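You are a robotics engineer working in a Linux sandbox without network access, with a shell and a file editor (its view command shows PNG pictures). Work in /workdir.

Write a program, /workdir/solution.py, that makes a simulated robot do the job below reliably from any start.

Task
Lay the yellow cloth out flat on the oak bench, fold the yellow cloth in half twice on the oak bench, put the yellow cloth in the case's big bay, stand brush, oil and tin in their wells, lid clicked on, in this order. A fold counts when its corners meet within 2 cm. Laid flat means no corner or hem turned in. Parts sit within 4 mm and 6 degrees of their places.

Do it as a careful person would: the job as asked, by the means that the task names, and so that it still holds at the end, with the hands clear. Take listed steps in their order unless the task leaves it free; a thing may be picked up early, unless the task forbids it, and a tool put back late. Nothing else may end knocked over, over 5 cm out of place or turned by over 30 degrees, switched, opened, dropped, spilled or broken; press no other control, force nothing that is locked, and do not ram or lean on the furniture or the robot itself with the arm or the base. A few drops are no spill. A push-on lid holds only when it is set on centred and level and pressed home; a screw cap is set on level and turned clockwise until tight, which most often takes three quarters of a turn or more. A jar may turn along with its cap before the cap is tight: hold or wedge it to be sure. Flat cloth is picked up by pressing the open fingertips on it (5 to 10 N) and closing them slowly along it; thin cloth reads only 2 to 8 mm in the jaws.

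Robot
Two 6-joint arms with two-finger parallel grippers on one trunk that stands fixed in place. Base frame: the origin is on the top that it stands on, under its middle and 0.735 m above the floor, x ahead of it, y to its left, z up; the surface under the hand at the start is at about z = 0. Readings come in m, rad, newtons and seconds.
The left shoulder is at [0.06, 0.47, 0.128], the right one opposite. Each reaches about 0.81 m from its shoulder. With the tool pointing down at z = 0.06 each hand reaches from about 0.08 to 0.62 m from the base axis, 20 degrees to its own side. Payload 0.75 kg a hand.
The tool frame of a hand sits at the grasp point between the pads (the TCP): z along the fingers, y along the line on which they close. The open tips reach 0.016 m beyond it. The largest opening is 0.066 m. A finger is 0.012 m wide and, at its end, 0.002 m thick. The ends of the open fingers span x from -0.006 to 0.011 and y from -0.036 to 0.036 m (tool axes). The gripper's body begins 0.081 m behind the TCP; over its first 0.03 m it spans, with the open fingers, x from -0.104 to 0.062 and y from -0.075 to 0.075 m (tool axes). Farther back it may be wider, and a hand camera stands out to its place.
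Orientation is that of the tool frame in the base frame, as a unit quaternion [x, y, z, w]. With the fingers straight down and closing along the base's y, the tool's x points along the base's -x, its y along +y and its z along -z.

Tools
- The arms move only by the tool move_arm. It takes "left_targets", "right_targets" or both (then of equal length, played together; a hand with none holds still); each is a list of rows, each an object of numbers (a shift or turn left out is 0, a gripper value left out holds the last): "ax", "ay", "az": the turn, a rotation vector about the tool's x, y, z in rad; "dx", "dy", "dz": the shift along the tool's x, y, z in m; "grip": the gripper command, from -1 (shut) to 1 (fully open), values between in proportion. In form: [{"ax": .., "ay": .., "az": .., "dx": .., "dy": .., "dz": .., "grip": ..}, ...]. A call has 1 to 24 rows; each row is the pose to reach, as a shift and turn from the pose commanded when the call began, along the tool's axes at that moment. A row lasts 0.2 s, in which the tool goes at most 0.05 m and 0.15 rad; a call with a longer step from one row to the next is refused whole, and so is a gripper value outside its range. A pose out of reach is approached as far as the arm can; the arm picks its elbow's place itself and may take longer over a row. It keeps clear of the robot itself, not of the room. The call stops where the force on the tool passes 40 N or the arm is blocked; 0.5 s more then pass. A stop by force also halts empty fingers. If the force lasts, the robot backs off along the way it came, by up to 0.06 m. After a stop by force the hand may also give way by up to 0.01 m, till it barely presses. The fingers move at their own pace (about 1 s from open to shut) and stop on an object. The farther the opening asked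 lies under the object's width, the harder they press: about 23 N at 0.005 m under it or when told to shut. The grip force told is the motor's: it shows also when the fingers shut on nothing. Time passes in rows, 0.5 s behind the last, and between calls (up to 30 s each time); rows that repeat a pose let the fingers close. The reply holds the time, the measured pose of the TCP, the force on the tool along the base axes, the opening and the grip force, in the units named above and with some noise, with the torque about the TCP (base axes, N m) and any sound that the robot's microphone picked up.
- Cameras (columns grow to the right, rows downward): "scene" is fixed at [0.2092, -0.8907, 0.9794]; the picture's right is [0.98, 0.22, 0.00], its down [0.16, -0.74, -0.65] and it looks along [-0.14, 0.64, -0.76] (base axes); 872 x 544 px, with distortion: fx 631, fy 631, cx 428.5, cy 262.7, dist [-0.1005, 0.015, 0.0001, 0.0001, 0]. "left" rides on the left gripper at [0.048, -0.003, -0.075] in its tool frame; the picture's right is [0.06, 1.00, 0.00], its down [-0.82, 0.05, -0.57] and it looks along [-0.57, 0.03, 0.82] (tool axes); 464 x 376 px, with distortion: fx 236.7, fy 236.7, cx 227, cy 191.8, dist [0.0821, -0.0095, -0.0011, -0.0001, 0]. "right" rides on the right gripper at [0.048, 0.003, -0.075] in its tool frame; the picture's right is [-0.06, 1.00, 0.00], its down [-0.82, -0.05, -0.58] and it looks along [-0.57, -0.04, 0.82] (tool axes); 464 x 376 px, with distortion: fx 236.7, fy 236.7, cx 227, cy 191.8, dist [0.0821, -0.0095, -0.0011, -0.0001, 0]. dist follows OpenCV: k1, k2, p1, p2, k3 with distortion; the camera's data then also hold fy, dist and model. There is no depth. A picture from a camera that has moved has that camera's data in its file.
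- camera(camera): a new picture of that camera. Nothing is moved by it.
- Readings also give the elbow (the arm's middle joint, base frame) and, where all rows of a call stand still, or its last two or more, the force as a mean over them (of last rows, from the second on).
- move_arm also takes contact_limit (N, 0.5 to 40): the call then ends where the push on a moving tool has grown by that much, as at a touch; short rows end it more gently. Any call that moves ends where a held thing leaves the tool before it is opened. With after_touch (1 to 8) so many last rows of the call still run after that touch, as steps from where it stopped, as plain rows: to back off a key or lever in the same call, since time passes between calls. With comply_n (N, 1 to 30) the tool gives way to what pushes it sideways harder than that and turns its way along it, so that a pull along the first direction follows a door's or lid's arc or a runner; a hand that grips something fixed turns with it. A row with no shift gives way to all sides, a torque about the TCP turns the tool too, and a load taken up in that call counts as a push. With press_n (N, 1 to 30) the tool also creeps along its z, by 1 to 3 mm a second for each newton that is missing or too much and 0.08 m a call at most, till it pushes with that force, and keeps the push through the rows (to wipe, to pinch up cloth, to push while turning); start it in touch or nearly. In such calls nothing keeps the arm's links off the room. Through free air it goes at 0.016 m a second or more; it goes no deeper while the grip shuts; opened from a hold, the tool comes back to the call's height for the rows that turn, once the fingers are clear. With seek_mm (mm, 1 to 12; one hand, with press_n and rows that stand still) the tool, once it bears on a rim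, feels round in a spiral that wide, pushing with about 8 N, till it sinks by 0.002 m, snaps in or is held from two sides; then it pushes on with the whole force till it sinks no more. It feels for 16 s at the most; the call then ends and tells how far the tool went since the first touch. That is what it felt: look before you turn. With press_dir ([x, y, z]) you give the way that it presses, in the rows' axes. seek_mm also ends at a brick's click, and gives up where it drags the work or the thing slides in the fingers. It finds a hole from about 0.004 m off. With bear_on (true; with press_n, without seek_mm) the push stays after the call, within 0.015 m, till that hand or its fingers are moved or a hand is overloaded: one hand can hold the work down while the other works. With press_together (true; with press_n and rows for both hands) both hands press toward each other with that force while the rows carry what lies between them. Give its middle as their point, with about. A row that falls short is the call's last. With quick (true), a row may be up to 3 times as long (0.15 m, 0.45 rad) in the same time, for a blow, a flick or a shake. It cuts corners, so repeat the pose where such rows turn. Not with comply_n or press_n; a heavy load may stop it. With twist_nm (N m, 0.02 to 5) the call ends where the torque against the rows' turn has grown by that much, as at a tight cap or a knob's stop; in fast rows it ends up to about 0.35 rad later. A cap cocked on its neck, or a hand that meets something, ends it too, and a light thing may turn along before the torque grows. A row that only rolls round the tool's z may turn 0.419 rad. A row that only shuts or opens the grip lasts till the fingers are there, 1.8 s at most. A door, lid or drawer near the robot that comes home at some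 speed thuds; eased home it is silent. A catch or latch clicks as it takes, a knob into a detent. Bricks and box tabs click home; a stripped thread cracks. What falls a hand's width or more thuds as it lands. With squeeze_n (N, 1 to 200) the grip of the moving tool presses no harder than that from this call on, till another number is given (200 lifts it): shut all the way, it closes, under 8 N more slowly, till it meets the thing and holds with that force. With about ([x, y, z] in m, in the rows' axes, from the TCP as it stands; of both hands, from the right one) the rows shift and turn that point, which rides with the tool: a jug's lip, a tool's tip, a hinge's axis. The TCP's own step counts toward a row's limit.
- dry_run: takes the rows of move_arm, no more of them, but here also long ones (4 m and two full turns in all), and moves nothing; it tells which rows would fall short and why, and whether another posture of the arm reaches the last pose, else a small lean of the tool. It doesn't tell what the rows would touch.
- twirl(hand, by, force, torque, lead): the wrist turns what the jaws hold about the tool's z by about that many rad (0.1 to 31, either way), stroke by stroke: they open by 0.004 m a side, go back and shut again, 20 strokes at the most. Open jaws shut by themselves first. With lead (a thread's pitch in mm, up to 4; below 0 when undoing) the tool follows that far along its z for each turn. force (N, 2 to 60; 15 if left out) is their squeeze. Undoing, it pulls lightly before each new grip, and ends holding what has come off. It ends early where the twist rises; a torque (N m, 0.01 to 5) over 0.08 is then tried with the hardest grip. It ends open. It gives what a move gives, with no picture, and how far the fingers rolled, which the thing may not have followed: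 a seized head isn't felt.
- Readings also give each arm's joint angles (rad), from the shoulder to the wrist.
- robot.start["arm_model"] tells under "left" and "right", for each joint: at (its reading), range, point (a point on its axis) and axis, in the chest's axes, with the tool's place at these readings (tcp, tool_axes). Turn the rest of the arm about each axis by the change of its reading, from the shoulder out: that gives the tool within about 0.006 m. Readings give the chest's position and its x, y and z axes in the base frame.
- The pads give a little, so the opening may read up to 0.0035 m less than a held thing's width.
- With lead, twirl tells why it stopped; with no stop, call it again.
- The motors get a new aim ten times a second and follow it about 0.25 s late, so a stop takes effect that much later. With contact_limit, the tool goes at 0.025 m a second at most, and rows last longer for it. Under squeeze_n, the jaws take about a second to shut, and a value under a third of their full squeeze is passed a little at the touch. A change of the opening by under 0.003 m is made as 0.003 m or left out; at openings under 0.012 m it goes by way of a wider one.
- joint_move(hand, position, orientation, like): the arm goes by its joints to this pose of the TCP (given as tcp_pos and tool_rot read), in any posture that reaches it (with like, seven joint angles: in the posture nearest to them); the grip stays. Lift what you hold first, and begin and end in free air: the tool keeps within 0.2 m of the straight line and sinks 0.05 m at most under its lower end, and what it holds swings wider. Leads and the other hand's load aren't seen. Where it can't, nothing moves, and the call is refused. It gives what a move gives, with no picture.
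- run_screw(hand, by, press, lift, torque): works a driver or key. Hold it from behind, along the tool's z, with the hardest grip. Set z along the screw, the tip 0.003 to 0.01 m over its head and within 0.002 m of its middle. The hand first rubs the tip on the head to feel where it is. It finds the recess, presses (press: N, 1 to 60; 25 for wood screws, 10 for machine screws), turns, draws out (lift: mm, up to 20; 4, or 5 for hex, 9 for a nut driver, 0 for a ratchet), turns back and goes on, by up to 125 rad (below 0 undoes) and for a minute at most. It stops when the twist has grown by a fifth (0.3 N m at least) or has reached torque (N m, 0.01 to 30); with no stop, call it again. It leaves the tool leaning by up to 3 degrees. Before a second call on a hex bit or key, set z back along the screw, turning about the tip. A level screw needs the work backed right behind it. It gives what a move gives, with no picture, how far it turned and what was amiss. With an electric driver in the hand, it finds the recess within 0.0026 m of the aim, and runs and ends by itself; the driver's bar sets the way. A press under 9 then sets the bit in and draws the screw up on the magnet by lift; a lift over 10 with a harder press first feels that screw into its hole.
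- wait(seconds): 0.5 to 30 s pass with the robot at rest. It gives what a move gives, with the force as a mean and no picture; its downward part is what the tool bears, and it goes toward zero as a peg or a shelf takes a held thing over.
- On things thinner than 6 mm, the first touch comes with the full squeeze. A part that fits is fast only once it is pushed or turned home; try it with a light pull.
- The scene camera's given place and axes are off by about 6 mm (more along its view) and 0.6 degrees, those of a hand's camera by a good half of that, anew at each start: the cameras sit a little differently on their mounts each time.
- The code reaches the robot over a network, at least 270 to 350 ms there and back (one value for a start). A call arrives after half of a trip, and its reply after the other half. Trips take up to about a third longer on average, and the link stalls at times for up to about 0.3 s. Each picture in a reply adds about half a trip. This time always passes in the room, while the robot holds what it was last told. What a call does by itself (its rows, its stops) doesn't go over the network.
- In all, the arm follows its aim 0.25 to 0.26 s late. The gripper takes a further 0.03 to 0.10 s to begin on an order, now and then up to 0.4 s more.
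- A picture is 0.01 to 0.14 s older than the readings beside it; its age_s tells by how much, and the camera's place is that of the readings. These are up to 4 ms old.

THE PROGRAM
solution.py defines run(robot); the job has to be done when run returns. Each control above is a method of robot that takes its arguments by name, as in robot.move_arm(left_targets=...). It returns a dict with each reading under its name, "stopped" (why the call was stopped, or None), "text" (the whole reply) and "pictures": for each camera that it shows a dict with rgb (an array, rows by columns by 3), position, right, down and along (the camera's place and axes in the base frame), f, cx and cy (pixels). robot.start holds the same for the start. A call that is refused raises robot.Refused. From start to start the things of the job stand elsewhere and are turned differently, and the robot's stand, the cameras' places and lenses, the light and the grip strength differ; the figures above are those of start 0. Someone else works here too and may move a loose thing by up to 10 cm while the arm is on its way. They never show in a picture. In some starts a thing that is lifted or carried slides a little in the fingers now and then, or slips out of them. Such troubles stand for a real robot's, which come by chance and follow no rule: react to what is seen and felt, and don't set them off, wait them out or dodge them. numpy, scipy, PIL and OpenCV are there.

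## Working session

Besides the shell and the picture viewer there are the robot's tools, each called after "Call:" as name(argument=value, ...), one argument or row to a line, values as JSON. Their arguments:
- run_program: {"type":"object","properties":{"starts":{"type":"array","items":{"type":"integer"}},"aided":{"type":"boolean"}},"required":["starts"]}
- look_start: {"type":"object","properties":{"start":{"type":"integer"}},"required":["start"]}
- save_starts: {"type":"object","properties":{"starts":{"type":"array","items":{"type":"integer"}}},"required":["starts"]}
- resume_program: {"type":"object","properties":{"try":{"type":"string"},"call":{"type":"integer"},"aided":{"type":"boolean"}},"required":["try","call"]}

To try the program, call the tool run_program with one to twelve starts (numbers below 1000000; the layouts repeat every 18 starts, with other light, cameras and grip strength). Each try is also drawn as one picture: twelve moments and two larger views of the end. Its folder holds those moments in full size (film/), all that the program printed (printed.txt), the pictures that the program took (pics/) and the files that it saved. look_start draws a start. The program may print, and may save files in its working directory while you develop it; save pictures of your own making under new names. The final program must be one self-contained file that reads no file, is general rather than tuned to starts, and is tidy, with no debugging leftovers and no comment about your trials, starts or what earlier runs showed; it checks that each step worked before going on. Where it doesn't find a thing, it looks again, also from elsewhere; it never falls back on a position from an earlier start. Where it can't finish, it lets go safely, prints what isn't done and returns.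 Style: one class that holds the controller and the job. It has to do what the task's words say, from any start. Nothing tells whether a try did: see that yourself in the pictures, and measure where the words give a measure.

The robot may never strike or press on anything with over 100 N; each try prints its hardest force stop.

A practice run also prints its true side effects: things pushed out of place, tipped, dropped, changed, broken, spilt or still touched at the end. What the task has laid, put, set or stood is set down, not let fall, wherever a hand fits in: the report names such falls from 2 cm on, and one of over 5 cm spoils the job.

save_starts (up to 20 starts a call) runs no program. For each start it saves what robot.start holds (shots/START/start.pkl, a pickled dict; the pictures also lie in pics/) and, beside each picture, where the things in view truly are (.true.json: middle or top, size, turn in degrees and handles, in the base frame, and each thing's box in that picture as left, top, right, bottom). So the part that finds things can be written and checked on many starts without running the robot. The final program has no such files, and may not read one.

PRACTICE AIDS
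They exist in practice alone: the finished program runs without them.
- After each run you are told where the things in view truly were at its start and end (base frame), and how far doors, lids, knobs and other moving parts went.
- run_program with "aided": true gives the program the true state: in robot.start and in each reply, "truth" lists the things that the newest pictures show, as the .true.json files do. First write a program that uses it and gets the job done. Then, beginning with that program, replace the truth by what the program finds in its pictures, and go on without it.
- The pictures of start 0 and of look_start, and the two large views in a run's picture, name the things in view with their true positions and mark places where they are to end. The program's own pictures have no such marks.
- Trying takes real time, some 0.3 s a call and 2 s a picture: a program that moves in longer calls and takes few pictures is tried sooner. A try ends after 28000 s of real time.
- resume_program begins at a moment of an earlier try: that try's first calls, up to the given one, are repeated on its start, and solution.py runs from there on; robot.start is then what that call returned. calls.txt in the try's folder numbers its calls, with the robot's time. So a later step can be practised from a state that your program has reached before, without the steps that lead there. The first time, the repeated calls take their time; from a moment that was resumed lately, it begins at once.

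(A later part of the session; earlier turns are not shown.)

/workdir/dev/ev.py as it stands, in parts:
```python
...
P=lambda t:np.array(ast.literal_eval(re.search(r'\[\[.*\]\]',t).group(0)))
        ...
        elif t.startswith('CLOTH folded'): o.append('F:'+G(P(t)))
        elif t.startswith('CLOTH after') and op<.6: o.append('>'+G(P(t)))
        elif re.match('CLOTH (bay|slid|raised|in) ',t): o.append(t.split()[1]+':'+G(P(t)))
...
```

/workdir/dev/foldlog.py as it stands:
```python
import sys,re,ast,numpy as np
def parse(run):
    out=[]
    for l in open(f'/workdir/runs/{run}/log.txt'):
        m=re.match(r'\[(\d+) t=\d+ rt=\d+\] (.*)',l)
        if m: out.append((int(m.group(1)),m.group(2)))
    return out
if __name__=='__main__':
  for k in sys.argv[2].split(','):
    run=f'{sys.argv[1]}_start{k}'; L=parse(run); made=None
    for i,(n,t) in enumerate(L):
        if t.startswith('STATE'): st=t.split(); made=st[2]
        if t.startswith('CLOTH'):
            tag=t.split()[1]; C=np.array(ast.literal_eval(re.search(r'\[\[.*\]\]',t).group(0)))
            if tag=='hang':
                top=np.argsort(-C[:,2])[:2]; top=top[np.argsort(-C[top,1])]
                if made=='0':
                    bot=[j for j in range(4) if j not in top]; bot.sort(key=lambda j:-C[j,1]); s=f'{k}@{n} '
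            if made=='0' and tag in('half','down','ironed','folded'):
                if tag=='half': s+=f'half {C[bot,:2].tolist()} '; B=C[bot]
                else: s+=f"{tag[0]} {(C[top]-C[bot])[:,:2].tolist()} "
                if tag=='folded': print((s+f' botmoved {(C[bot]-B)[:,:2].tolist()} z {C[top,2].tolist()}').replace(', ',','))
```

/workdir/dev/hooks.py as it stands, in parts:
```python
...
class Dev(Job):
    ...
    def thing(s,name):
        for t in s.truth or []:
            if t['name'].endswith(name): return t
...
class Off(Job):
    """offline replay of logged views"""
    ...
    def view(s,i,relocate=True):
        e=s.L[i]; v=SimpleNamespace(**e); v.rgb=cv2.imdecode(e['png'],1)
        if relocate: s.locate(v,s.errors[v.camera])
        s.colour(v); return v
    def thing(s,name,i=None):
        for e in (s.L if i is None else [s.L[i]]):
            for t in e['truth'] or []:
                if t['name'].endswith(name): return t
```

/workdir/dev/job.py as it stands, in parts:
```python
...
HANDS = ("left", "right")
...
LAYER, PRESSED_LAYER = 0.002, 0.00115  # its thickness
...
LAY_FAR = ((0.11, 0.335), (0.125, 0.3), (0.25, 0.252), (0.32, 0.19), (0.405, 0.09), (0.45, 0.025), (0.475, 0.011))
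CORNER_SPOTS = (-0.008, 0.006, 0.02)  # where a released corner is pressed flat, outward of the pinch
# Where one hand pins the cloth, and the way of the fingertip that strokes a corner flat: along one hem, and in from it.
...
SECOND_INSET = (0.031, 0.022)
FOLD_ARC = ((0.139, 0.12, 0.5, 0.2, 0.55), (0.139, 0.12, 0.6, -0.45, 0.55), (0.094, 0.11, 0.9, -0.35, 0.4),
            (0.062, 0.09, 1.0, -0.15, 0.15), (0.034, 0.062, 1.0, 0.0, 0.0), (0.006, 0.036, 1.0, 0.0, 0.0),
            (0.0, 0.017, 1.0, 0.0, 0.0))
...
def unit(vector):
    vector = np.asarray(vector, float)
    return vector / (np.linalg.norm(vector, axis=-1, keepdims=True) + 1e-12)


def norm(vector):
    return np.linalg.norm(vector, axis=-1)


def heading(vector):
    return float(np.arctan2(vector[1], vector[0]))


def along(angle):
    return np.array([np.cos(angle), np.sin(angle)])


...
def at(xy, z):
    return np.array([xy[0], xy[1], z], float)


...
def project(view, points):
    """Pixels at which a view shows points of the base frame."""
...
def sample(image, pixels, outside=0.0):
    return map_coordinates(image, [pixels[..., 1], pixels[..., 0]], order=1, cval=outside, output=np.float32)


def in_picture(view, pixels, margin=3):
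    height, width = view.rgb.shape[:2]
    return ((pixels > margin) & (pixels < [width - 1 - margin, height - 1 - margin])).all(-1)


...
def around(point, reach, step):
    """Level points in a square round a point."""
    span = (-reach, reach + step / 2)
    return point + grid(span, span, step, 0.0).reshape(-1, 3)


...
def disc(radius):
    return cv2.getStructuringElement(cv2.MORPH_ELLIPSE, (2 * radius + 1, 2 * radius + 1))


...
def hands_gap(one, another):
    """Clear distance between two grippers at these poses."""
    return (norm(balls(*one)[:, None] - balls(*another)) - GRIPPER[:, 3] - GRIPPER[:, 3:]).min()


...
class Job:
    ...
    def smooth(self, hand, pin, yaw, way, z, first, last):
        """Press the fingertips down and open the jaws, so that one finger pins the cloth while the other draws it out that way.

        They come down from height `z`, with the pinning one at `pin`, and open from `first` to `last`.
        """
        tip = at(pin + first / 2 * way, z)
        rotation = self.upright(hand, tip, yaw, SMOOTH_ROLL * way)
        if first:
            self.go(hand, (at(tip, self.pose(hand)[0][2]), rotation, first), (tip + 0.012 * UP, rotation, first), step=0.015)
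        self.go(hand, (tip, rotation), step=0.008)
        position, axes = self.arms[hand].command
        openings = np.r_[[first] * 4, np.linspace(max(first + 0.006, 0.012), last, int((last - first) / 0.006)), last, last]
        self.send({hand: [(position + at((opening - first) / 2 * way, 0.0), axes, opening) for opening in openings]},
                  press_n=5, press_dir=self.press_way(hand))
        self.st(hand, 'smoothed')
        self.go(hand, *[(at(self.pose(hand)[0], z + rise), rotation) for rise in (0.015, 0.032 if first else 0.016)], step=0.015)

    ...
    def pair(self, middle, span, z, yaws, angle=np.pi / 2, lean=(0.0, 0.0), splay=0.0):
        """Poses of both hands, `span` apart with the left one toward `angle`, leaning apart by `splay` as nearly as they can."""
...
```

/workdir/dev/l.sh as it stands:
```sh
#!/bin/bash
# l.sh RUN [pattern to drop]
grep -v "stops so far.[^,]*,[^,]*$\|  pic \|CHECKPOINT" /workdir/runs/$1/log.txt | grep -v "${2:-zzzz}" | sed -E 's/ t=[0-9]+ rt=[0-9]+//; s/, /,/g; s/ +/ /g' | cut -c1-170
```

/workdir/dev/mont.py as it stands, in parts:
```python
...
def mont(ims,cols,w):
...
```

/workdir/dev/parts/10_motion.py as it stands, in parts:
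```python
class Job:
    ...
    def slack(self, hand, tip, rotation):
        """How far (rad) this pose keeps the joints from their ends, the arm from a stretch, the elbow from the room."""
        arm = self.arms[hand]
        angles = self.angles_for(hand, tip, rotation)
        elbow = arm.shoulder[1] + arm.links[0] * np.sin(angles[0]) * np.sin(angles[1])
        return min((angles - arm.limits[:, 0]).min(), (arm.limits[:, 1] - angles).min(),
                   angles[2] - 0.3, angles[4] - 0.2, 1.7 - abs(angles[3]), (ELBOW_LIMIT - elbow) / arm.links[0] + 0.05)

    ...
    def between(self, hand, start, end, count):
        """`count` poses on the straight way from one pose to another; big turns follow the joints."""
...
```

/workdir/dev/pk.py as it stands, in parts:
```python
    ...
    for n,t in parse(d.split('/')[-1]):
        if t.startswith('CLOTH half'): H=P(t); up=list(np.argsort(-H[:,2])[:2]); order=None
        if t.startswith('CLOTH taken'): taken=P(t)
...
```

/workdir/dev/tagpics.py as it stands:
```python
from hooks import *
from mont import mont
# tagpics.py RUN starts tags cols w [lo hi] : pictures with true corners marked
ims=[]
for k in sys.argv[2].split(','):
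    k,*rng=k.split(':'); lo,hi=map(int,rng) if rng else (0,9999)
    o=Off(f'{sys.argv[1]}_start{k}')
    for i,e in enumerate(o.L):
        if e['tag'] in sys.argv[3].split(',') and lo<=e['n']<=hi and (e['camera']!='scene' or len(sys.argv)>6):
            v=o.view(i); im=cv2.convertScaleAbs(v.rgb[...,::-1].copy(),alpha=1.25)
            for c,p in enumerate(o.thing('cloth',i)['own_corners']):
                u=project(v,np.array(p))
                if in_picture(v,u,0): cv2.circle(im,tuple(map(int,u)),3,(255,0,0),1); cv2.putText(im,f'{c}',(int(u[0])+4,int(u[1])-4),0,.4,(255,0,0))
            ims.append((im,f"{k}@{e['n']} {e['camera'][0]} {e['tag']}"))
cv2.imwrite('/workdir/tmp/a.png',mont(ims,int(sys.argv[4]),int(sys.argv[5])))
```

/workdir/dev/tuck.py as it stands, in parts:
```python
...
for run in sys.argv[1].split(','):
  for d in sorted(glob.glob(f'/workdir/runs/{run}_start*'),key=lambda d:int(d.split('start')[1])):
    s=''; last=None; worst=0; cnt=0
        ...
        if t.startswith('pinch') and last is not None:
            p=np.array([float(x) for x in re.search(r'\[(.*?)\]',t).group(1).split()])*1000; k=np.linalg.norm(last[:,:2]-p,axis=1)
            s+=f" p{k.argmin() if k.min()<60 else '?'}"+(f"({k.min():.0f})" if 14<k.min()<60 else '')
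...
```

View /workdir/tmp/a.png

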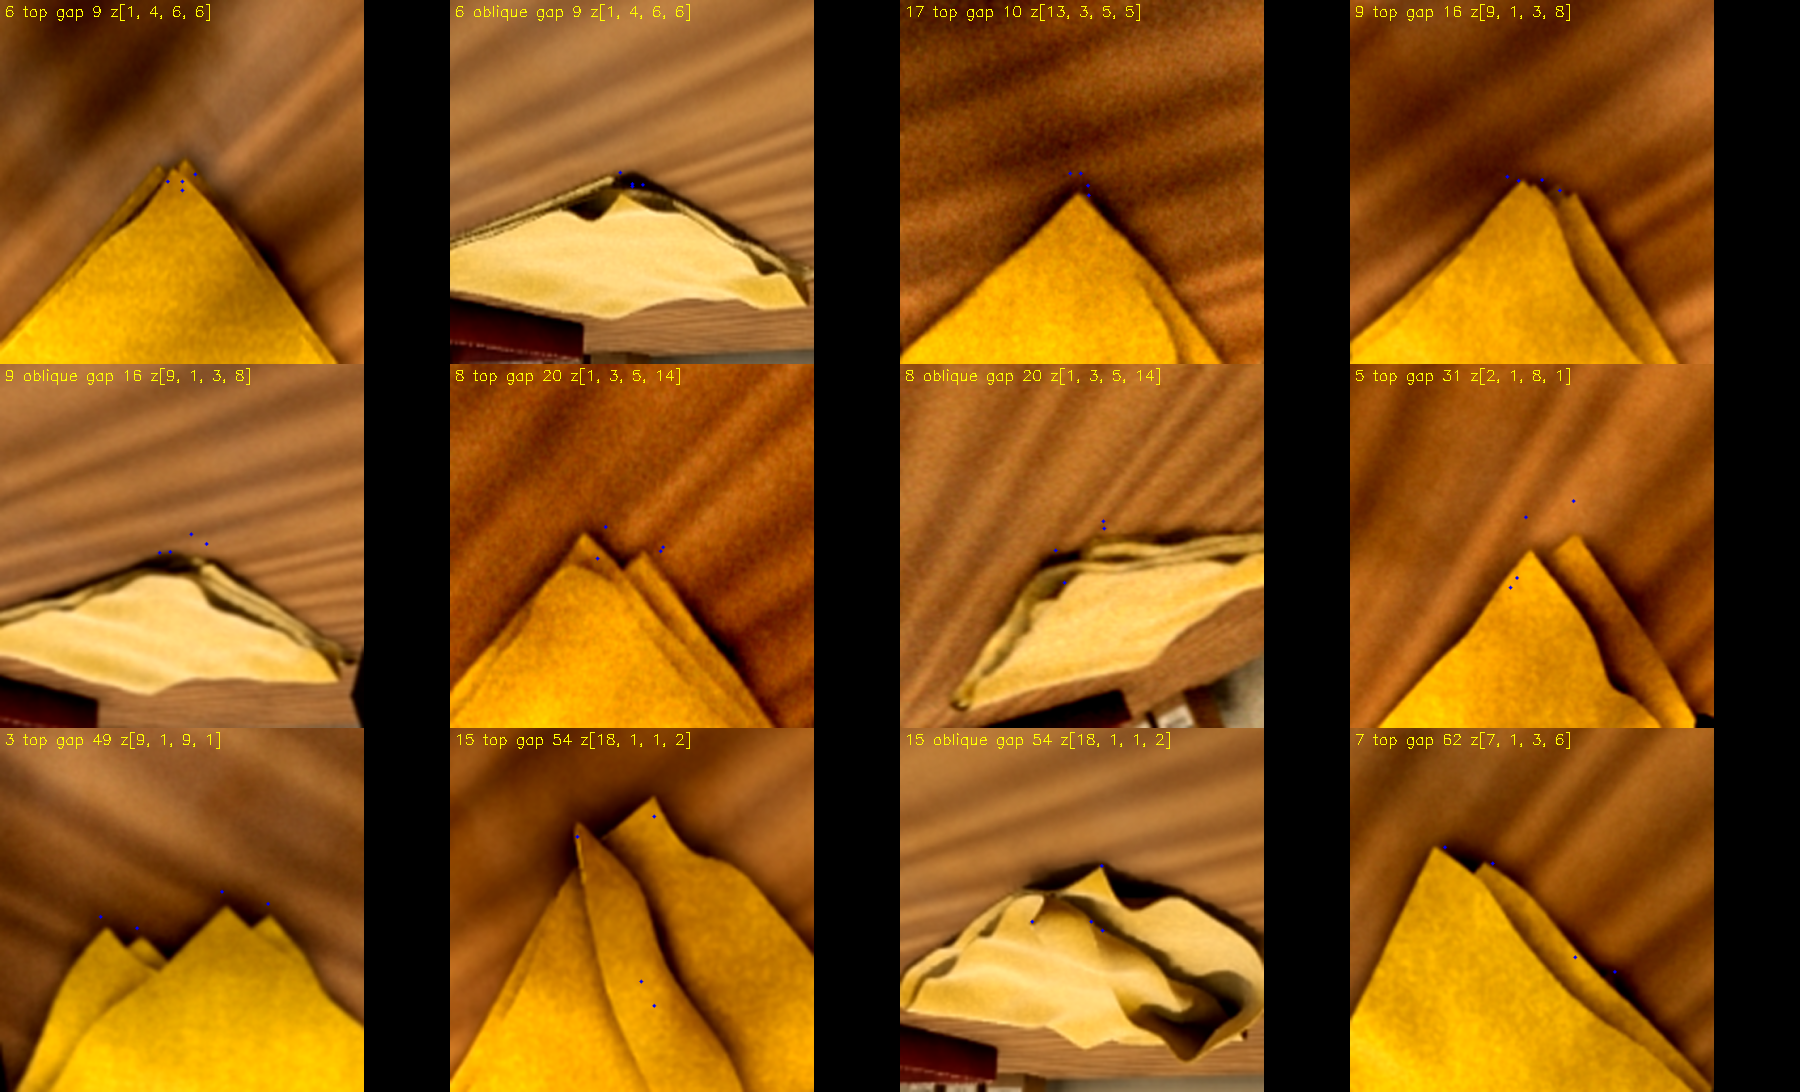

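```bash
cd /workdir/dev; for s in 6 9 7 15 8 5 3; do echo == $s; ./l.sh 076_start$s "descend\|sighted\|closed\|GAPS" | awk '/PLAN/{buf=""} {buf=buf"\n"$0; prev[NR]=$0} /CLOTH survey/{sv=$0} /STATE/{st=$0} /PLAN/{S=sv; T=st} /CLOTH folded/{n++; if(n==2){print S; print T; print buf; exit}}' | grep -v "^$" | sed -E 's/ F \[/ F[/; s/ open .*0\.[0-9]+ [0-9.]+$//' | cut -c1-135; done
```

```text
== 6
[191] CLOTH survey [[333,-113,1],[329,-112,10],[343,189,8],[336,196,9]] 0.51 0.013
[191] STATE seen 1 made 1 area 0.0493 open 0.51 ([157,320,154,316],3,[4,4,5,5],[1.9,2.2,2.5,2.0])
[191] PLAN [(-0.82,0.0,-0.79),(4.34,-0.5,1.24)]
[196] pinch left [0.3353 0.194 ] yaw -0.82 tilt 0.0 True 0.0027
[203] pinch right [0.1879 0.2004] yaw 4.34 tilt -0.5 True 0.0021
[203] CLOTH taken [[332,-111,1],[329,-108,10],[326,159,34],[318,162,23]] 0.46 0.034
[211] shift [ 0. -0.004] 0.0007 0.19
[216] CLOTH down [[332,-117,1],[328,-114,11],[316,-83,38],[313,-86,26]] 0.25 0.038
[216] left [ 0.3037 -0.0898 0.0171] off [ 0.8 -0.3 0.1] F[8.0,-17.3,-0.8]
[216] right [ 0.1989 -0.086 0.0158] off [-0.1 -0.4 -1.2] F[0.4,-1.2,3.1]
[218] CLOTH folded [[332,-116,1],[329,-115,8],[325,-122,15],[321,-106,12]] 0.26 0.02
== 9
[236] CLOTH survey [[336,194,1],[330,-112,1],[323,-112,6],[333,189,2]] 0.51 0.011
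[236] STATE seen 1 made 1 area 0.0499 open 0.51 ([161,314,155,321],4,[7,6,6,4],[2.0,2.2,2.4,1.9])
[236] PLAN [(-0.81,0.0,-0.79),(0.91,0.6,0.94)]
[241] pinch left [0.3382 0.1964] yaw -0.81 tilt 0.0 True 0.0019
[247] pinch right [0.1916 0.2082] yaw 0.91 tilt 0.6 True 0.0019
[247] CLOTH taken [[309,165,16],[326,-106,1],[319,-106,6],[309,164,19]] 0.48 0.031
[255] shift [-0.001 -0.005] 0.0005 0.09
[260] CLOTH down [[312,-84,20],[325,-115,1],[318,-115,6],[313,-83,22]] 0.26 0.036
[260] left [ 0.3125 -0.0812 0.0202] off [-0.6 -2.4 3.2] F[5.9,-12.8,1.4]
[260] right [ 0.207 -0.0761 0.0175] off [ 1.2 -0.2 0.5] F[1.7,1.6,4.2]
[262] CLOTH folded [[316,-96,14],[326,-116,1],[318,-115,5],[324,-101,14]] 0.27 0.02
== 7
[299] CLOTH survey [[336,205,1],[345,-105,1],[350,-94,18],[332,202,3]] 0.5 0.018
[299] STATE seen 1 made 1 area 0.0492 open 0.5 ([319,155,322,155],5,[4,5,10,8],[1.9,1.7,2.0,2.0])
[299] PLAN [(-0.72,0.0,-0.79),(0.85,0.6,0.79)]
[304] pinch left [0.3341 0.2028] yaw -0.72 tilt 0.0 True 0.0024
[310] pinch right [0.191 0.2096] yaw 0.85 tilt 0.6 True 0.0018
[310] CLOTH taken [[309,173,14],[342,-97,2],[346,-84,18],[306,175,32]] 0.46 0.042
[318] shift [0.025 0.01 ] 0.0168 0.15
[323] CLOTH down [[352,-72,17],[337,-110,2],[347,-99,15],[352,-69,34]] 0.25 0.047
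[323] left [ 0.3532 -0.0699 0.019 ] off [-0.1 -0.6 2. ] F[1.8,-2.7,1.6]
[323] right [ 0.2467 -0.0768 0.0165] off [ 0.3 -0.5 -0.5] F[-1.1,-3.3,2.8]
[325] CLOTH folded [[373,-89,10],[339,-112,1],[350,-103,2],[373,-99,11]] 0.28 0.025
== 15
[193] CLOTH survey [[363,201,4],[340,-107,1],[341,-106,13],[358,189,12]] 0.5 0.017
[193] STATE seen 1 made 1 area 0.0479 open 0.5 ([152,317,154,317],6,[5,8,8,3],[1.9,2.0,1.7,1.7])
[193] PLAN [(-0.84,0.0,-0.79),(4.17,-0.6,1.09)]
[198] pinch left [0.3602 0.2031] yaw -0.84 tilt 0.0 True 0.0018
[204] pinch right [0.2201 0.2188] yaw 4.17 tilt -0.6 True 0.0015
[204] CLOTH taken [[339,176,29],[337,-97,1],[339,-94,15],[344,171,31]] 0.46 0.036
[207] ! ['stopped in row 7 (right hand): the arm was blocked (hand on the other arm); the commanded pose is now the measured one']
[213] shift [-0.025 0.013] 0.0111 0.05
[218] CLOTH down [[322,-81,28],[303,-87,0],[310,-88,0],[330,-76,30]] 0.23 0.037
[218] left [ 0.3187 -0.0808 0.0137] off [-5.3 -3.7 -3.3] F[-12.1,-7.8,1.9]
[218] right [ 0.228 -0.0714 0.0176] off [ 3.5 -0.1 0.6] F[17.8,-5.4,1.5]
[220] ! ['left hand out of reach,approached as far as the arm can: row 2 (row 2: joint 2 at its end (1 is at the shoulder); short by 0.
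[220] CLOTH folded [[340,-47,15],[304,-86,1],[310,-88,2],[337,-56,27]] 0.24 0.027
== 8
[248] CLOTH survey [[316,-117,1],[315,-114,7],[343,189,10],[346,191,1]] 0.5 0.018
[248] STATE seen 1 made 1 area 0.0494 open 0.5 ([161,316,156,315],6,[10,12,7,3],[2.1,2.2,2.3,2.0])
[248] PLAN [(-0.89,0.0,-0.79),(3.97,-0.6,0.94)]
[253] pinch left [0.3443 0.182 ] yaw -0.89 tilt 0.0 True 0.002
[260] pinch right [0.1889 0.2058] yaw 3.97 tilt -0.6 True 0.0087
[260] CLOTH taken [[315,-114,1],[313,-111,7],[326,149,33],[317,159,15]] 0.46 0.033
[268] shift [-0.003 -0.008] 0.0006 0.1
[273] CLOTH down [[309,-123,1],[308,-121,7],[318,-70,29],[304,-83,14]] 0.26 0.03
[273] left [ 0.2982 -0.0906 0.016 ] off [-0.7 -0.8 -1. ] F[2.7,-6.4,-1.8]
[273] right [ 0.1837 -0.0776 0.0187] off [ 1.5 -0.2 1.7] F[0.7,-5.8,2.8]
[275] CLOTH folded [[309,-123,1],[309,-122,4],[327,-122,6],[312,-91,15]] 0.27 0.019
== 5
[327] CLOTH survey [[363,-91,1],[313,213,14],[321,220,1],[365,-86,1]] 0.51 0.014
[327] STATE seen 1 made 1 area 0.0489 open 0.51 ([317,154,316,157],2,[5,4,5,4],[2.1,1.8,2.3,2.1])
[327] PLAN [(-0.65,0.0,-0.79),(0.92,0.5,0.79)]
[332] pinch left [0.3298 0.2127] yaw -0.65 tilt 0.0 True 0.0022
[339] pinch right [0.1922 0.1994] yaw 0.92 tilt 0.5 True 0.0021
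[339] CLOTH taken [[362,-83,1],[295,182,49],[300,182,41],[364,-78,1]] 0.47 0.049
[347] shift [ 0. -0.002] 0.0004 0.19
[352] CLOTH down [[361,-86,1],[344,-69,55],[340,-69,47],[364,-79,1]] 0.24 0.055
[352] left [ 0.3436 -0.0737 0.0229] off [ 0.6 -1.2 5.9] F[-3.6,4.1,-3.5]
[352] right [ 0.2437 -0.0853 0.0169] off [ 0.7 0.7 -0.1] F[0.9,2.2,4.3]
[354] CLOTH folded [[361,-85,2],[362,-107,1],[345,-35,41],[364,-80,1]] 0.25 0.041
== 3
[352] CLOTH survey [[368,-89,16],[346,197,11],[358,201,4],[350,-108,6]] 0.49 0.018
[352] STATE seen 1 made 1 area 0.0483 open 0.49 ([318,152,323,150],12,[3,11,11,3],[1.8,1.9,1.8,1.9])
[352] PLAN [(-0.76,0.0,-0.79),(0.97,0.6,0.94)]
[357] pinch left [0.3643 0.2014] yaw -0.76 tilt 0.0 True 0.002
[363] pinch right [0.2269 0.2108] yaw 0.97 tilt 0.6 True 0.002
[363] CLOTH taken [[365,-82,17],[338,173,35],[341,170,26],[349,-99,6]] 0.45 0.035
[371] shift [ 0. -0.001] 0.0003 0.03
[376] CLOTH down [[366,-90,0],[336,-94,37],[337,-92,26],[353,-101,1]] 0.23 0.037
[376] left [ 0.3398 -0.0928 0.0183] off [-2.1 -1.3 1.3] F[-5.9,-0.1,-1.4]
[376] right [ 0.2439 -0.0939 0.0188] off [1.2 0.6 1.8] F[6.1,-3.8,6.3]
[378] ! ['left hand out of reach,approached as far as the arm can: row 2 (row 2: joint 2 at its end (1 is at the shoulder); short by 0.
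[378] CLOTH folded [[360,-96,11],[334,-133,1],[341,-121,9],[350,-102,1]] 0.26 0.035
```

```bash
cd /workdir/dev; python3 tagpics.py 076 6,9,7,15,8,5,3,17 down 4 460; cp ../tmp/a.png ../tmp/b.png; cat > sv.py <<'E'
from hooks import *
from mont import mont
ims=[]
for k in sys.argv[2].split(','):
    o=Off(f'{sys.argv[1]}_start{k}')
    for i,e in enumerate(o.L):
        if e['tag']=='second_fold' and e['camera']=='scene':
            v=o.view(i); T=np.array(o.thing('cloth',i)['own_corners']); c=T[T[:,1].argmin()]; u=project(v,T); m=project(v,c+[-.03,.04,0])
            r=100; crop=cv2.getRectSubPix(v.rgb,(2*r,2*r),tuple(map(float,m)))[...,::-1]; crop=cv2.resize(crop,None,fx=2,fy=2)
            for p in u: cv2.circle(crop,tuple(map(int,(p-m+r)*2)),2,(255,0,0),-1)
            ims.append((crop,f"{k}@{e['n']}"))
cv2.imwrite('/workdir/tmp/a.png',mont(ims,6,300))
E
python3 sv.py 076 6,9,7,15,8,5,3,17
```

```text
(no output)
```

View /workdir/tmp/b.png

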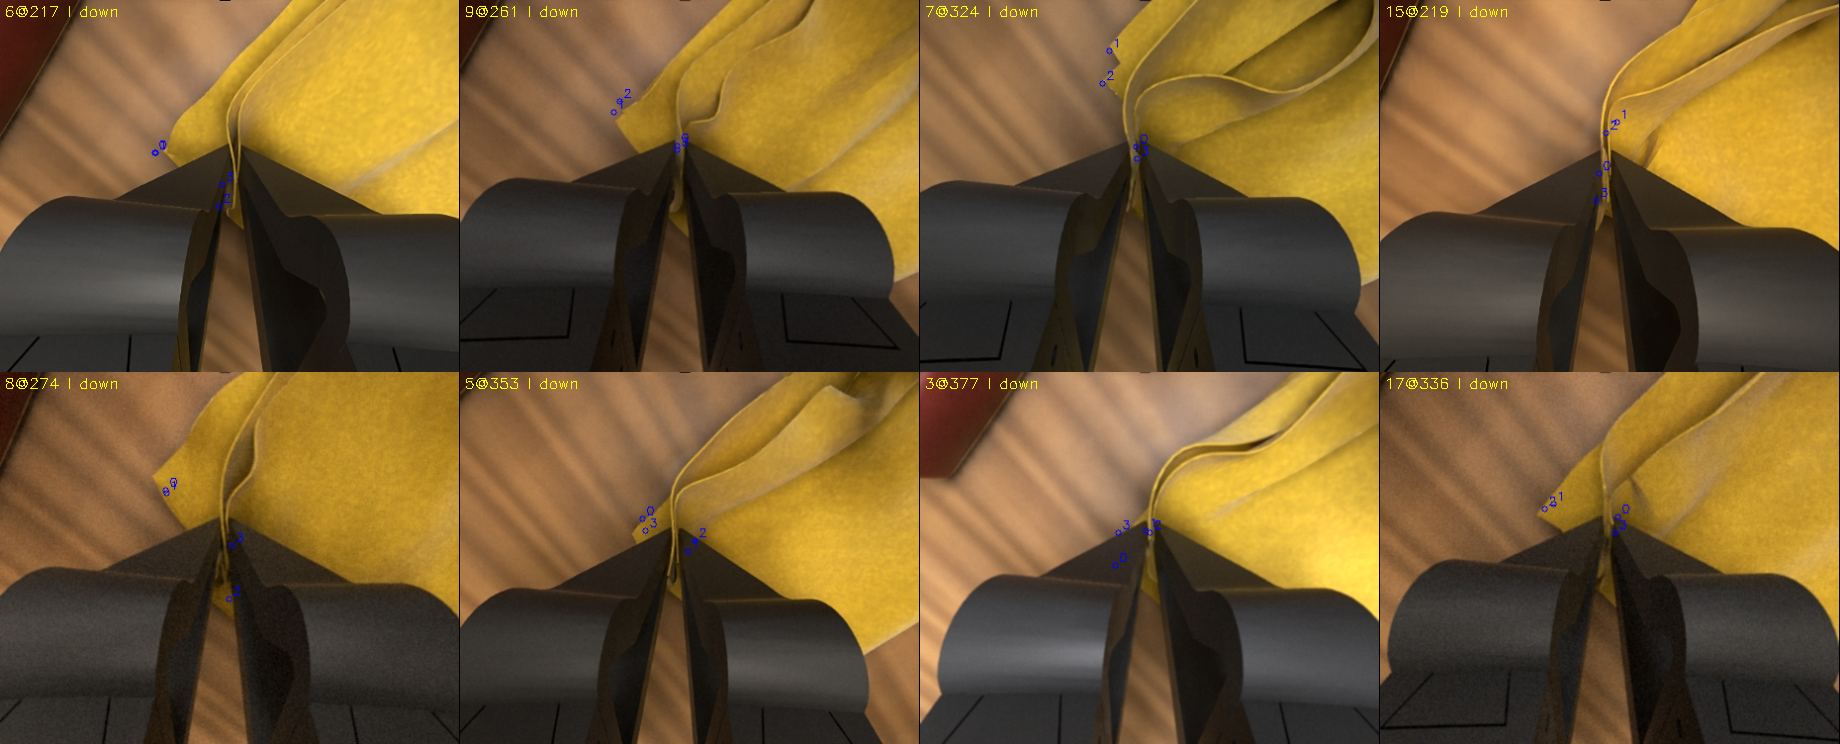

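View /workdir/tmp/a.png

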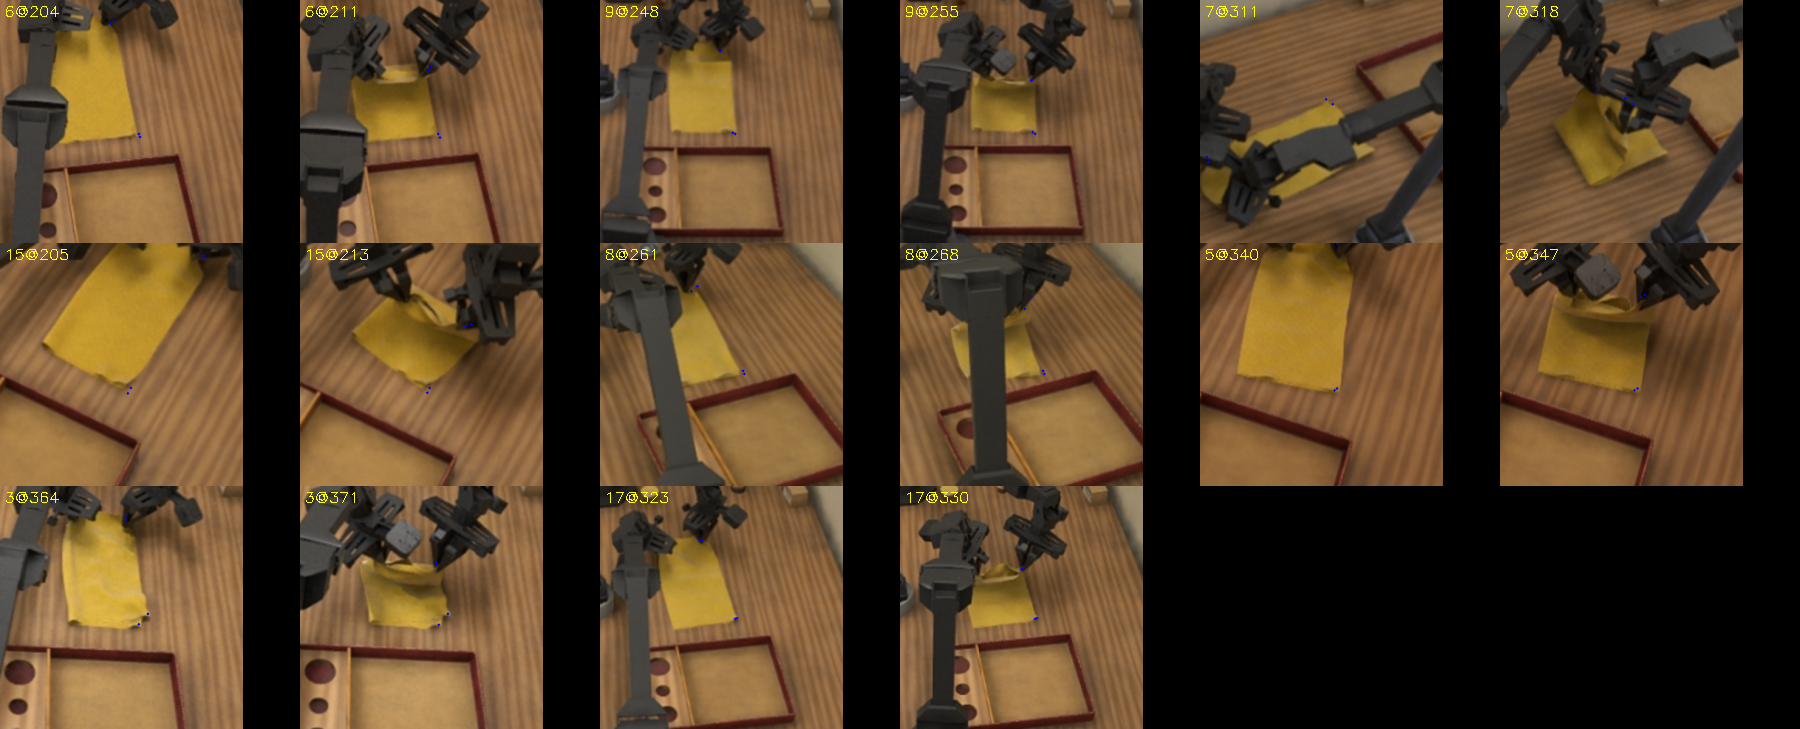

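```bash
cd /workdir/dev; cat > t21.py <<'E'
from hooks import *
from foldlog import parse
from ev import P
import re,glob
def corner_beyond(s,view,guess,way):
    points=around(at(guess,2*LAYER),0.05,0.001); px=project(view,points)
    seen=in_picture(view,px)&(sample(view.robot,px)<0.5)
    n=int(round(len(points)**.5))
    yellow=cv2.morphologyEx((seen&(sample(view.yellowness-view.redness,px)>0.34)).reshape(n,n).astype(np.uint8),cv2.MORPH_OPEN,disc(1)).ravel()>0
    if yellow.sum()<100: return None,None
    out=np.where(yellow,points[:,:2]@way,-np.inf); c=points[out>out.max()-0.002].mean(0)
    return c[:2],seen[norm(points-c)<0.005].mean()
for run in sys.argv[1].split(','):
  for d in sorted(glob.glob(f'/workdir/runs/{run}_start*'),key=lambda d:int(d.split('start')[1])):
    name=d.split('/')[-1]; o=Off(name); L=parse(name)
    for i,e in enumerate(o.L):
        if e['tag']=='down' and e['camera']=='left':
            v=o.view(i); n=e['n']; T=np.array(o.thing('cloth',i)['own_corners'])
            tip=np.array([float(x) for x in re.search(r'\[(.*?)\]',[t for m,t in L if m==n-1 and t.startswith(' left')][-1]).group(1).split()])
            taken=P([t for m,t in L if m<n and t.startswith('CLOTH taken')][-1]); H=P([t for m,t in L if m<n and t.startswith('CLOTH half')][-1]); up=list(np.argsort(-H[:,2])[:2])
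            Lf=list(np.argsort(-taken[:,1])[:2]); R=[k for k in range(4) if k not in Lf]; order=sorted(R,key=lambda k:k in up)+sorted(Lf,key=lambda k:k not in up)
            S=P([t for m,t in L if m<n and t.startswith('CLOTH survey')][-1]); fw=unit((S[R].mean(0)-S[Lf].mean(0))[:2]); ac=np.array([-fw[1],fw[0]]); M=np.array([fw,ac])
            c,ok=corner_beyond(o,v,tip[:2]+0.03*fw+0.022*ac,unit(fw+ac))
            F=P([t for m,t in L if m>=n and t.startswith(('CLOTH folded',))][0])[order][:,:2]
            aft=[t for m,t in L if m>=n and t.startswith('CLOTH after')]; 
            A=P(aft[-1])[order][:,:2] if aft else F
            r=lambda x:np.round(x).astype(int).tolist()
            outer=T[R][np.argmax(T[R][:,:2]@(fw+ac)),:2]
            print(name[1:].replace('_start','_').ljust(6),'seen-tip',None if c is None else (r(M@(c-tip[:2])*1e3),round(ok,2),'err',r(M@(c-outer)*1e3)),'true',r(M@(outer-tip[:2])*1e3),'released',r((F[2:]-F[:2].mean(0))@M.T),'smoothed',r(-(A[2:]-A[:2].mean(0))@M.T))
E
python3 t21.py 074,075,076 2>&1 | tail -40
```

```text
74_0   seen-tip ([15, 13], np.float64(0.69), 'err', [-1, -3]) true [16, 16] released [[15, 3], [-88, -88]] smoothed [[-15, -3], [88, 88]]
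74_2   seen-tip ([12, 4], np.float64(0.68), 'err', [-2, -24]) true [14, 28] released [[18, -4], [-3, -27]] smoothed [[-18, 4], [3, 27]]
74_3   seen-tip ([16, 10], np.float64(0.69), 'err', [-3, -9]) true [19, 19] released [[25, 4], [11, 7]] smoothed [[-25, -4], [-11, -7]]
74_4   seen-tip ([20, 9], np.float64(1.0), 'err', [-4, -6]) true [23, 15] released [[4, 5], [8, 3]] smoothed [[-4, -5], [-8, -3]]
74_7   seen-tip ([26, 15], np.float64(1.0), 'err', [-1, -3]) true [27, 18] released [[-18, -20], [-16, -27]] smoothed [[18, 20], [16, 27]]
74_10  seen-tip ([24, 19], np.float64(1.0), 'err', [-3, 1]) true [27, 18] released [[18, 2], [-2, -21]] smoothed [[-18, -2], [2, 21]]
74_14  seen-tip ([23, 16], np.float64(1.0), 'err', [-1, -2]) true [24, 18] released [[10, 13], [-17, -7]] smoothed [[-10, -13], [17, 7]]
74_20  seen-tip ([24, 23], np.float64(0.94), 'err', [-5, 1]) true [29, 22] released [[-8, -6], [-1, -1]] smoothed [[8, 6], [1, 1]]
74_21  seen-tip ([21, 15], np.float64(1.0), 'err', [-6, 1]) true [27, 14] released [[-2, 0], [24, -19]] smoothed [[2, 0], [-24, 19]]
75_0   seen-tip ([38, 20], np.float64(1.0), 'err', [-6, 4]) true [44, 16] released [[8, -10], [-18, -35]] smoothed [[9, -5], [-6, 4]]
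75_2   seen-tip ([26, 26], np.float64(0.87), 'err', [-9, -2]) true [34, 28] released [[2, -7], [-16, -34]] smoothed [[4, -5], [1, -7]]
75_3   seen-tip ([28, 26], np.float64(1.0), 'err', [-5, -1]) true [33, 27] released [[-9, -6], [-15, 5]] smoothed [[0, -3], [-8, 13]]
75_4   seen-tip ([39, 20], np.float64(1.0), 'err', [-8, -9]) true [47, 29] released [[-19, 1], [-33, -14]] smoothed [[-21, -1], [-23, -10]]
75_10  seen-tip ([33, 19], np.float64(1.0), 'err', [-2, 1]) true [35, 18] released [[15, -4], [-11, -28]] smoothed [[16, -9], [8, -9]]
75_12  seen-tip ([40, 18], np.float64(1.0), 'err', [3, 5]) true [37, 13] released [[14, 6], [-16, -2]] smoothed [[29, 13], [9, 18]]
75_13  seen-tip ([35, 19], np.float64(1.0), 'err', [-4, -3]) true [39, 22] released [[-25, -7], [-15, -4]] smoothed [[-4, 11], [-13, 24]]
75_14  seen-tip ([29, 24], np.float64(1.0), 'err', [-1, -3]) true [30, 27] released [[-8, 2], [-17, -7]] smoothed [[-2, 7], [-1, 11]]
75_21  seen-tip ([36, 12], np.float64(1.0), 'err', [-5, -2]) true [41, 14] released [[-33, 2], [-16, -2]] smoothed [[-26, -23], [-18, 23]]
75_22  seen-tip ([37, 19], np.float64(1.0), 'err', [-3, -5]) true [40, 24] released [[-4, 3], [-20, -12]] smoothed [[4, 8], [15, 19]]
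76_3   seen-tip ([6, -4], np.float64(0.69), 'err', [8, -30]) true [-2, 26] released [[33, -22], [22, -15]] smoothed [[39, 21], [24, 20]]
76_5   seen-tip ([12, 7], np.float64(0.67), 'err', [-3, -8]) true [15, 15] released [[24, -4], [-50, -10]] smoothed [[28, -6], [20, 5]]
76_6   seen-tip ([22, 22], np.float64(0.89), 'err', [-4, -7]) true [25, 29] released [[7, -5], [-9, -10]] smoothed [[7, -1], [3, 0]]
76_7   seen-tip ([31, -10], np.float64(1.0), 'err', [2, -3]) true [30, -8] released [[-7, 29], [-17, 29]] smoothed [[2, 42], [-3, 55]]
76_8   seen-tip ([37, 12], np.float64(1.0), 'err', [6, -1]) true [31, 14] released [[-2, 18], [-32, 0]] smoothed [[-9, 16], [-15, 13]]
76_9   seen-tip ([28, 14], np.float64(1.0), 'err', [-6, 1]) true [33, 13] released [[-15, 2], [-19, -7]] smoothed [[-7, 7], [-9, 10]]
76_15  seen-tip ([10, -9], np.float64(1.0), 'err', [2, -1]) true [8, -8] released [[-33, 28], [-42, 30]] smoothed [[25, 41], [7, 49]]
76_17  seen-tip ([25, 19], np.float64(1.0), 'err', [0, 4]) true [25, 15] released [[-11, -5], [-10, -13]] smoothed [[0, 6], [-2, 9]]
```

```bash
cd /workdir/dev; cat > t22.py <<'E'
from hooks import *
# planned hand gaps along the second fold
def plan(name,lg,rg,ly,ry,li,ri,fwd,goal):
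    o=Off(name); forward,across=along(fwd),along(fwd+np.pi/2)
    lg,rg=np.array(lg)+0.04*along(fwd+li),np.array(rg)+0.032*along(fwd+ri)
    start,span=(lg+rg)/2,norm(lg-rg)+0.013
    end=np.array(goal)-SECOND_INSET[0]*forward-(SECOND_INSET[1]+span/2)*across
    stops=[(start+0.02*forward,0.035,0.,0,0),(start+0.06*forward,0.075,0.2,0,0)]+[(end-s*forward,*r) for s,*r in FOLD_ARC]
    last=None; print(name,'span',round(span,3))
    for middle,z,share,lean,splay in stops:
        yaws={'left':ly-share*(li-np.pi/4),'right':ry-share*(ri+np.pi/4)}
        p=o.pair(middle,span,z,yaws,heading(across),lean*forward,splay)
        mid=min(hands_gap(a,b) for a,b in zip(*[o.between(h,last[h],p[h],8) for h in HANDS])) if last else 0
        print('  ',z,'gap %.3f way %.3f'%(hands_gap(*p.values()),mid),'lean',[np.round(p[h][1][:2,2],2).tolist() for h in HANDS],'slack',[round(o.slack(h,*p[h]),2) for h in HANDS]); last=p
plan('076_start15',(.3602,.2031),(.2201,.2188),-.84,4.17,-.79,1.09,-1.62,(.342,-.112))
plan('076_start6',(.3353,.194),(.1879,.2004),-.82,4.34,-.79,1.24,-1.6,(.333,-.12))
plan('076_start3',(.3643,.2014),(.2269,.2108),-.76,.97,-.79,.94,-1.55,(.362,-.122))
plan('076_start5',(.3298,.2127),(.1922,.1994),-.65,.92,-.79,.79,-1.43,(.37,-.1))
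E
python3 t22.py; grep -h "blocked\|out of reach\|stopped" ../runs/07[456]*/log.txt | sed -E 's/^\[[0-9]+ t=[0-9]+ rt=[0-9]+\] *//; s/row [0-9]+/row/g; s/[0-9.]+ (m|N)//g' | cut -c1-130 | sort | uniq -c | sort -rn | head; grep -c "tight way" ../runs/076*/log.txt | tr '\n' ' '
```

```text
076_start15 span 0.1
   0.035 gap 0.030 way 0.000 lean [[-0.27, 0.01], [0.07, 0.73]] slack [np.float64(0.73), np.float64(0.1)]
   0.075 gap 0.026 way -0.043 lean [[-0.33, 0.02], [0.02, 0.29]] slack [np.float64(0.68), np.float64(0.22)]
   0.12 gap 0.079 way 0.034 lean [[-0.54, -0.16], [0.54, -0.14]] slack [np.float64(0.45), np.float64(0.15)]
   0.12 gap 0.063 way 0.063 lean [[-0.37, 0.12], [0.45, 0.4]] slack [np.float64(0.16), np.float64(0.6)]
   0.11 gap 0.050 way 0.050 lean [[-0.2, 0.03], [0.42, 0.31]] slack [np.float64(0.21), np.float64(0.65)]
   0.09 gap 0.039 way 0.039 lean [[-0.22, -0.05], [0.35, 0.13]] slack [np.float64(0.1), np.float64(0.83)]
   0.062 gap 0.040 way 0.039 lean [[-0.26, -0.15], [0.34, -0.02]] slack [np.float64(0.11), np.float64(0.83)]
   0.036 gap 0.039 way 0.039 lean [[-0.22, -0.24], [0.34, -0.02]] slack [np.float64(0.16), np.float64(0.8)]
   0.017 gap 0.039 way 0.039 lean [[-0.22, -0.24], [0.34, -0.02]] slack [np.float64(0.14), np.float64(0.74)]
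076_start6 span 0.104
   0.035 gap 0.027 way 0.000 lean [[-0.24, 0.01], [0.18, 0.59]] slack [np.float64(0.75), np.float64(0.11)]
   0.075 gap 0.025 way 0.024 lean [[-0.43, 0.01], [-0.1, 0.24]] slack [np.float64(0.62), np.float64(0.25)]
   0.12 gap 0.083 way 0.039 lean [[-0.69, -0.16], [0.37, -0.12]] slack [np.float64(0.3), np.float64(0.21)]
   0.12 gap 0.052 way 0.052 lean [[-0.45, 0.05], [0.2, 0.43]] slack [np.float64(0.18), np.float64(0.59)]
   0.11 gap 0.055 way 0.052 lean [[-0.28, -0.01], [0.32, 0.33]] slack [np.float64(0.14), np.float64(0.62)]
   0.09 gap 0.029 way 0.029 lean [[-0.16, -0.06], [0.28, 0.14]] slack [np.float64(0.16), np.float64(0.81)]
   0.062 gap 0.029 way 0.029 lean [[-0.19, -0.17], [0.28, -0.01]] slack [np.float64(0.18), np.float64(0.88)]
   0.036 gap 0.029 way 0.029 lean [[-0.16, -0.26], [0.28, -0.01]] slack [np.float64(0.22), np.float64(0.78)]
   0.017 gap 0.029 way 0.029 lean [[-0.16, -0.26], [0.28, -0.01]] slack [np.float64(0.2), np.float64(0.71)]
076_start3 span 0.099
   0.035 gap 0.028 way 0.000 lean [[-0.21, -0.0], [0.3, 0.32]] slack [np.float64(0.74), np.float64(0.15)]
   0.075 gap 0.038 way 0.034 lean [[-0.34, -0.01], [0.4, 0.18]] slack [np.float64(0.62), np.float64(0.22)]
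   0.12 gap 0.061 way 0.041 lean [[-0.52, -0.2], [0.53, -0.18]] slack [np.float64(0.37), np.float64(0.18)]
   0.12 gap 0.045 way 0.045 lean [[-0.31, 0.08], [0.5, 0.42]] slack [np.float64(0.12), np.float64(0.54)]
   0.11 gap 0.042 way 0.041 lean [[-0.19, -0.04], [0.39, 0.34]] slack [np.float64(0.12), np.float64(0.58)]
   0.09 gap 0.038 way 0.038 lean [[-0.18, -0.15], [0.34, 0.15]] slack [np.float64(0.16), np.float64(0.78)]
   0.062 gap 0.039 way 0.038 lean [[-0.21, -0.26], [0.34, 0.01]] slack [np.float64(0.17), np.float64(0.79)]
   0.036 gap 0.025 way 0.025 lean [[-0.13, -0.31], [0.28, 0.01]] slack [np.float64(0.17), np.float64(0.76)]
   0.017 gap 0.025 way 0.025 lean [[-0.13, -0.31], [0.28, 0.01]] slack [np.float64(0.13), np.float64(0.7)]
076_start5 span 0.101
   0.035 gap 0.031 way 0.000 lean [[-0.21, -0.03], [0.26, 0.26]] slack [np.float64(0.68), np.float64(0.16)]
   0.075 gap 0.028 way 0.028 lean [[-0.34, -0.05], [0.35, 0.09]] slack [np.float64(0.69), np.float64(0.11)]
   0.12 gap 0.063 way 0.032 lean [[-0.5, -0.26], [0.55, -0.11]] slack [np.float64(0.54), np.float64(0.33)]
   0.12 gap 0.053 way 0.053 lean [[-0.43, 0.13], [0.45, 0.48]] slack [np.float64(0.12), np.float64(0.47)]
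   0.11 gap 0.047 way 0.047 lean [[-0.28, -0.0], [0.35, 0.39]] slack [np.float64(0.19), np.float64(0.54)]
   0.09 gap 0.029 way 0.029 lean [[-0.2, -0.06], [0.25, 0.18]] slack [np.float64(0.16), np.float64(0.78)]
   0.062 gap 0.029 way 0.029 lean [[-0.2, -0.17], [0.27, 0.04]] slack [np.float64(0.18), np.float64(0.86)]
   0.036 gap 0.029 way 0.029 lean [[-0.16, -0.25], [0.27, 0.04]] slack [np.float64(0.2), np.float64(0.74)]
   0.017 gap 0.029 way 0.029 lean [[-0.16, -0.25], [0.27, 0.04]] slack [np.float64(0.17), np.float64(0.67)]
      4 ! ['stopped in row (right hand): the force on the tool passed its limit at  (the readings are from after the stop); the commanded 
      4 ! ['stopped in row (left hand): the held thing left the tool; the commanded pose is now the measured one']
      2 ! ['left hand out of reach, approached as far as the arm can: row (row: joint 2 at its end (1 is at the shoulder); short by  and 0
      1 ! ['stopped in row (right hand): the held thing left the tool; the commanded pose is now the measured one']
      1 ! ['stopped in row (right hand): the arm was blocked; the commanded pose is now the measured one']
      1 ! ['stopped in row (right hand): the arm was blocked (hand on the other arm); the commanded pose is now the measured one']
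      1 ! ['right hand out of reach, approached as far as the arm can: row (row: joint 6 at its end (1 is at the shoulder); short by  and 
      1 ! ['left hand out of reach, approached as far as the arm can: row (row: the arm is stretched; short by  and 0.0 rad)']
      1 ! ["right hand out of reach, approached as far as the arm can: row (row: the arm would meet the robot's body; short by  and 0.0 ra
../runs/076_start1/log.txt:0 ../runs/076_start11/log.txt:1 ../runs/076_start12/log.txt:2 ../runs/076_start15/log.txt:0 ../runs/076_start16/log.txt:0 ../runs/076_start17/log.txt:0 ../runs/076_start3/log.txt:0 ../runs/076_start5/log.txt:0 ../runs/076_start6/log.txt:0 ../runs/076_start7/log.txt:0 ../runs/076_start8/log.txt:0 ../runs/076_start9/log.txt:0 
```

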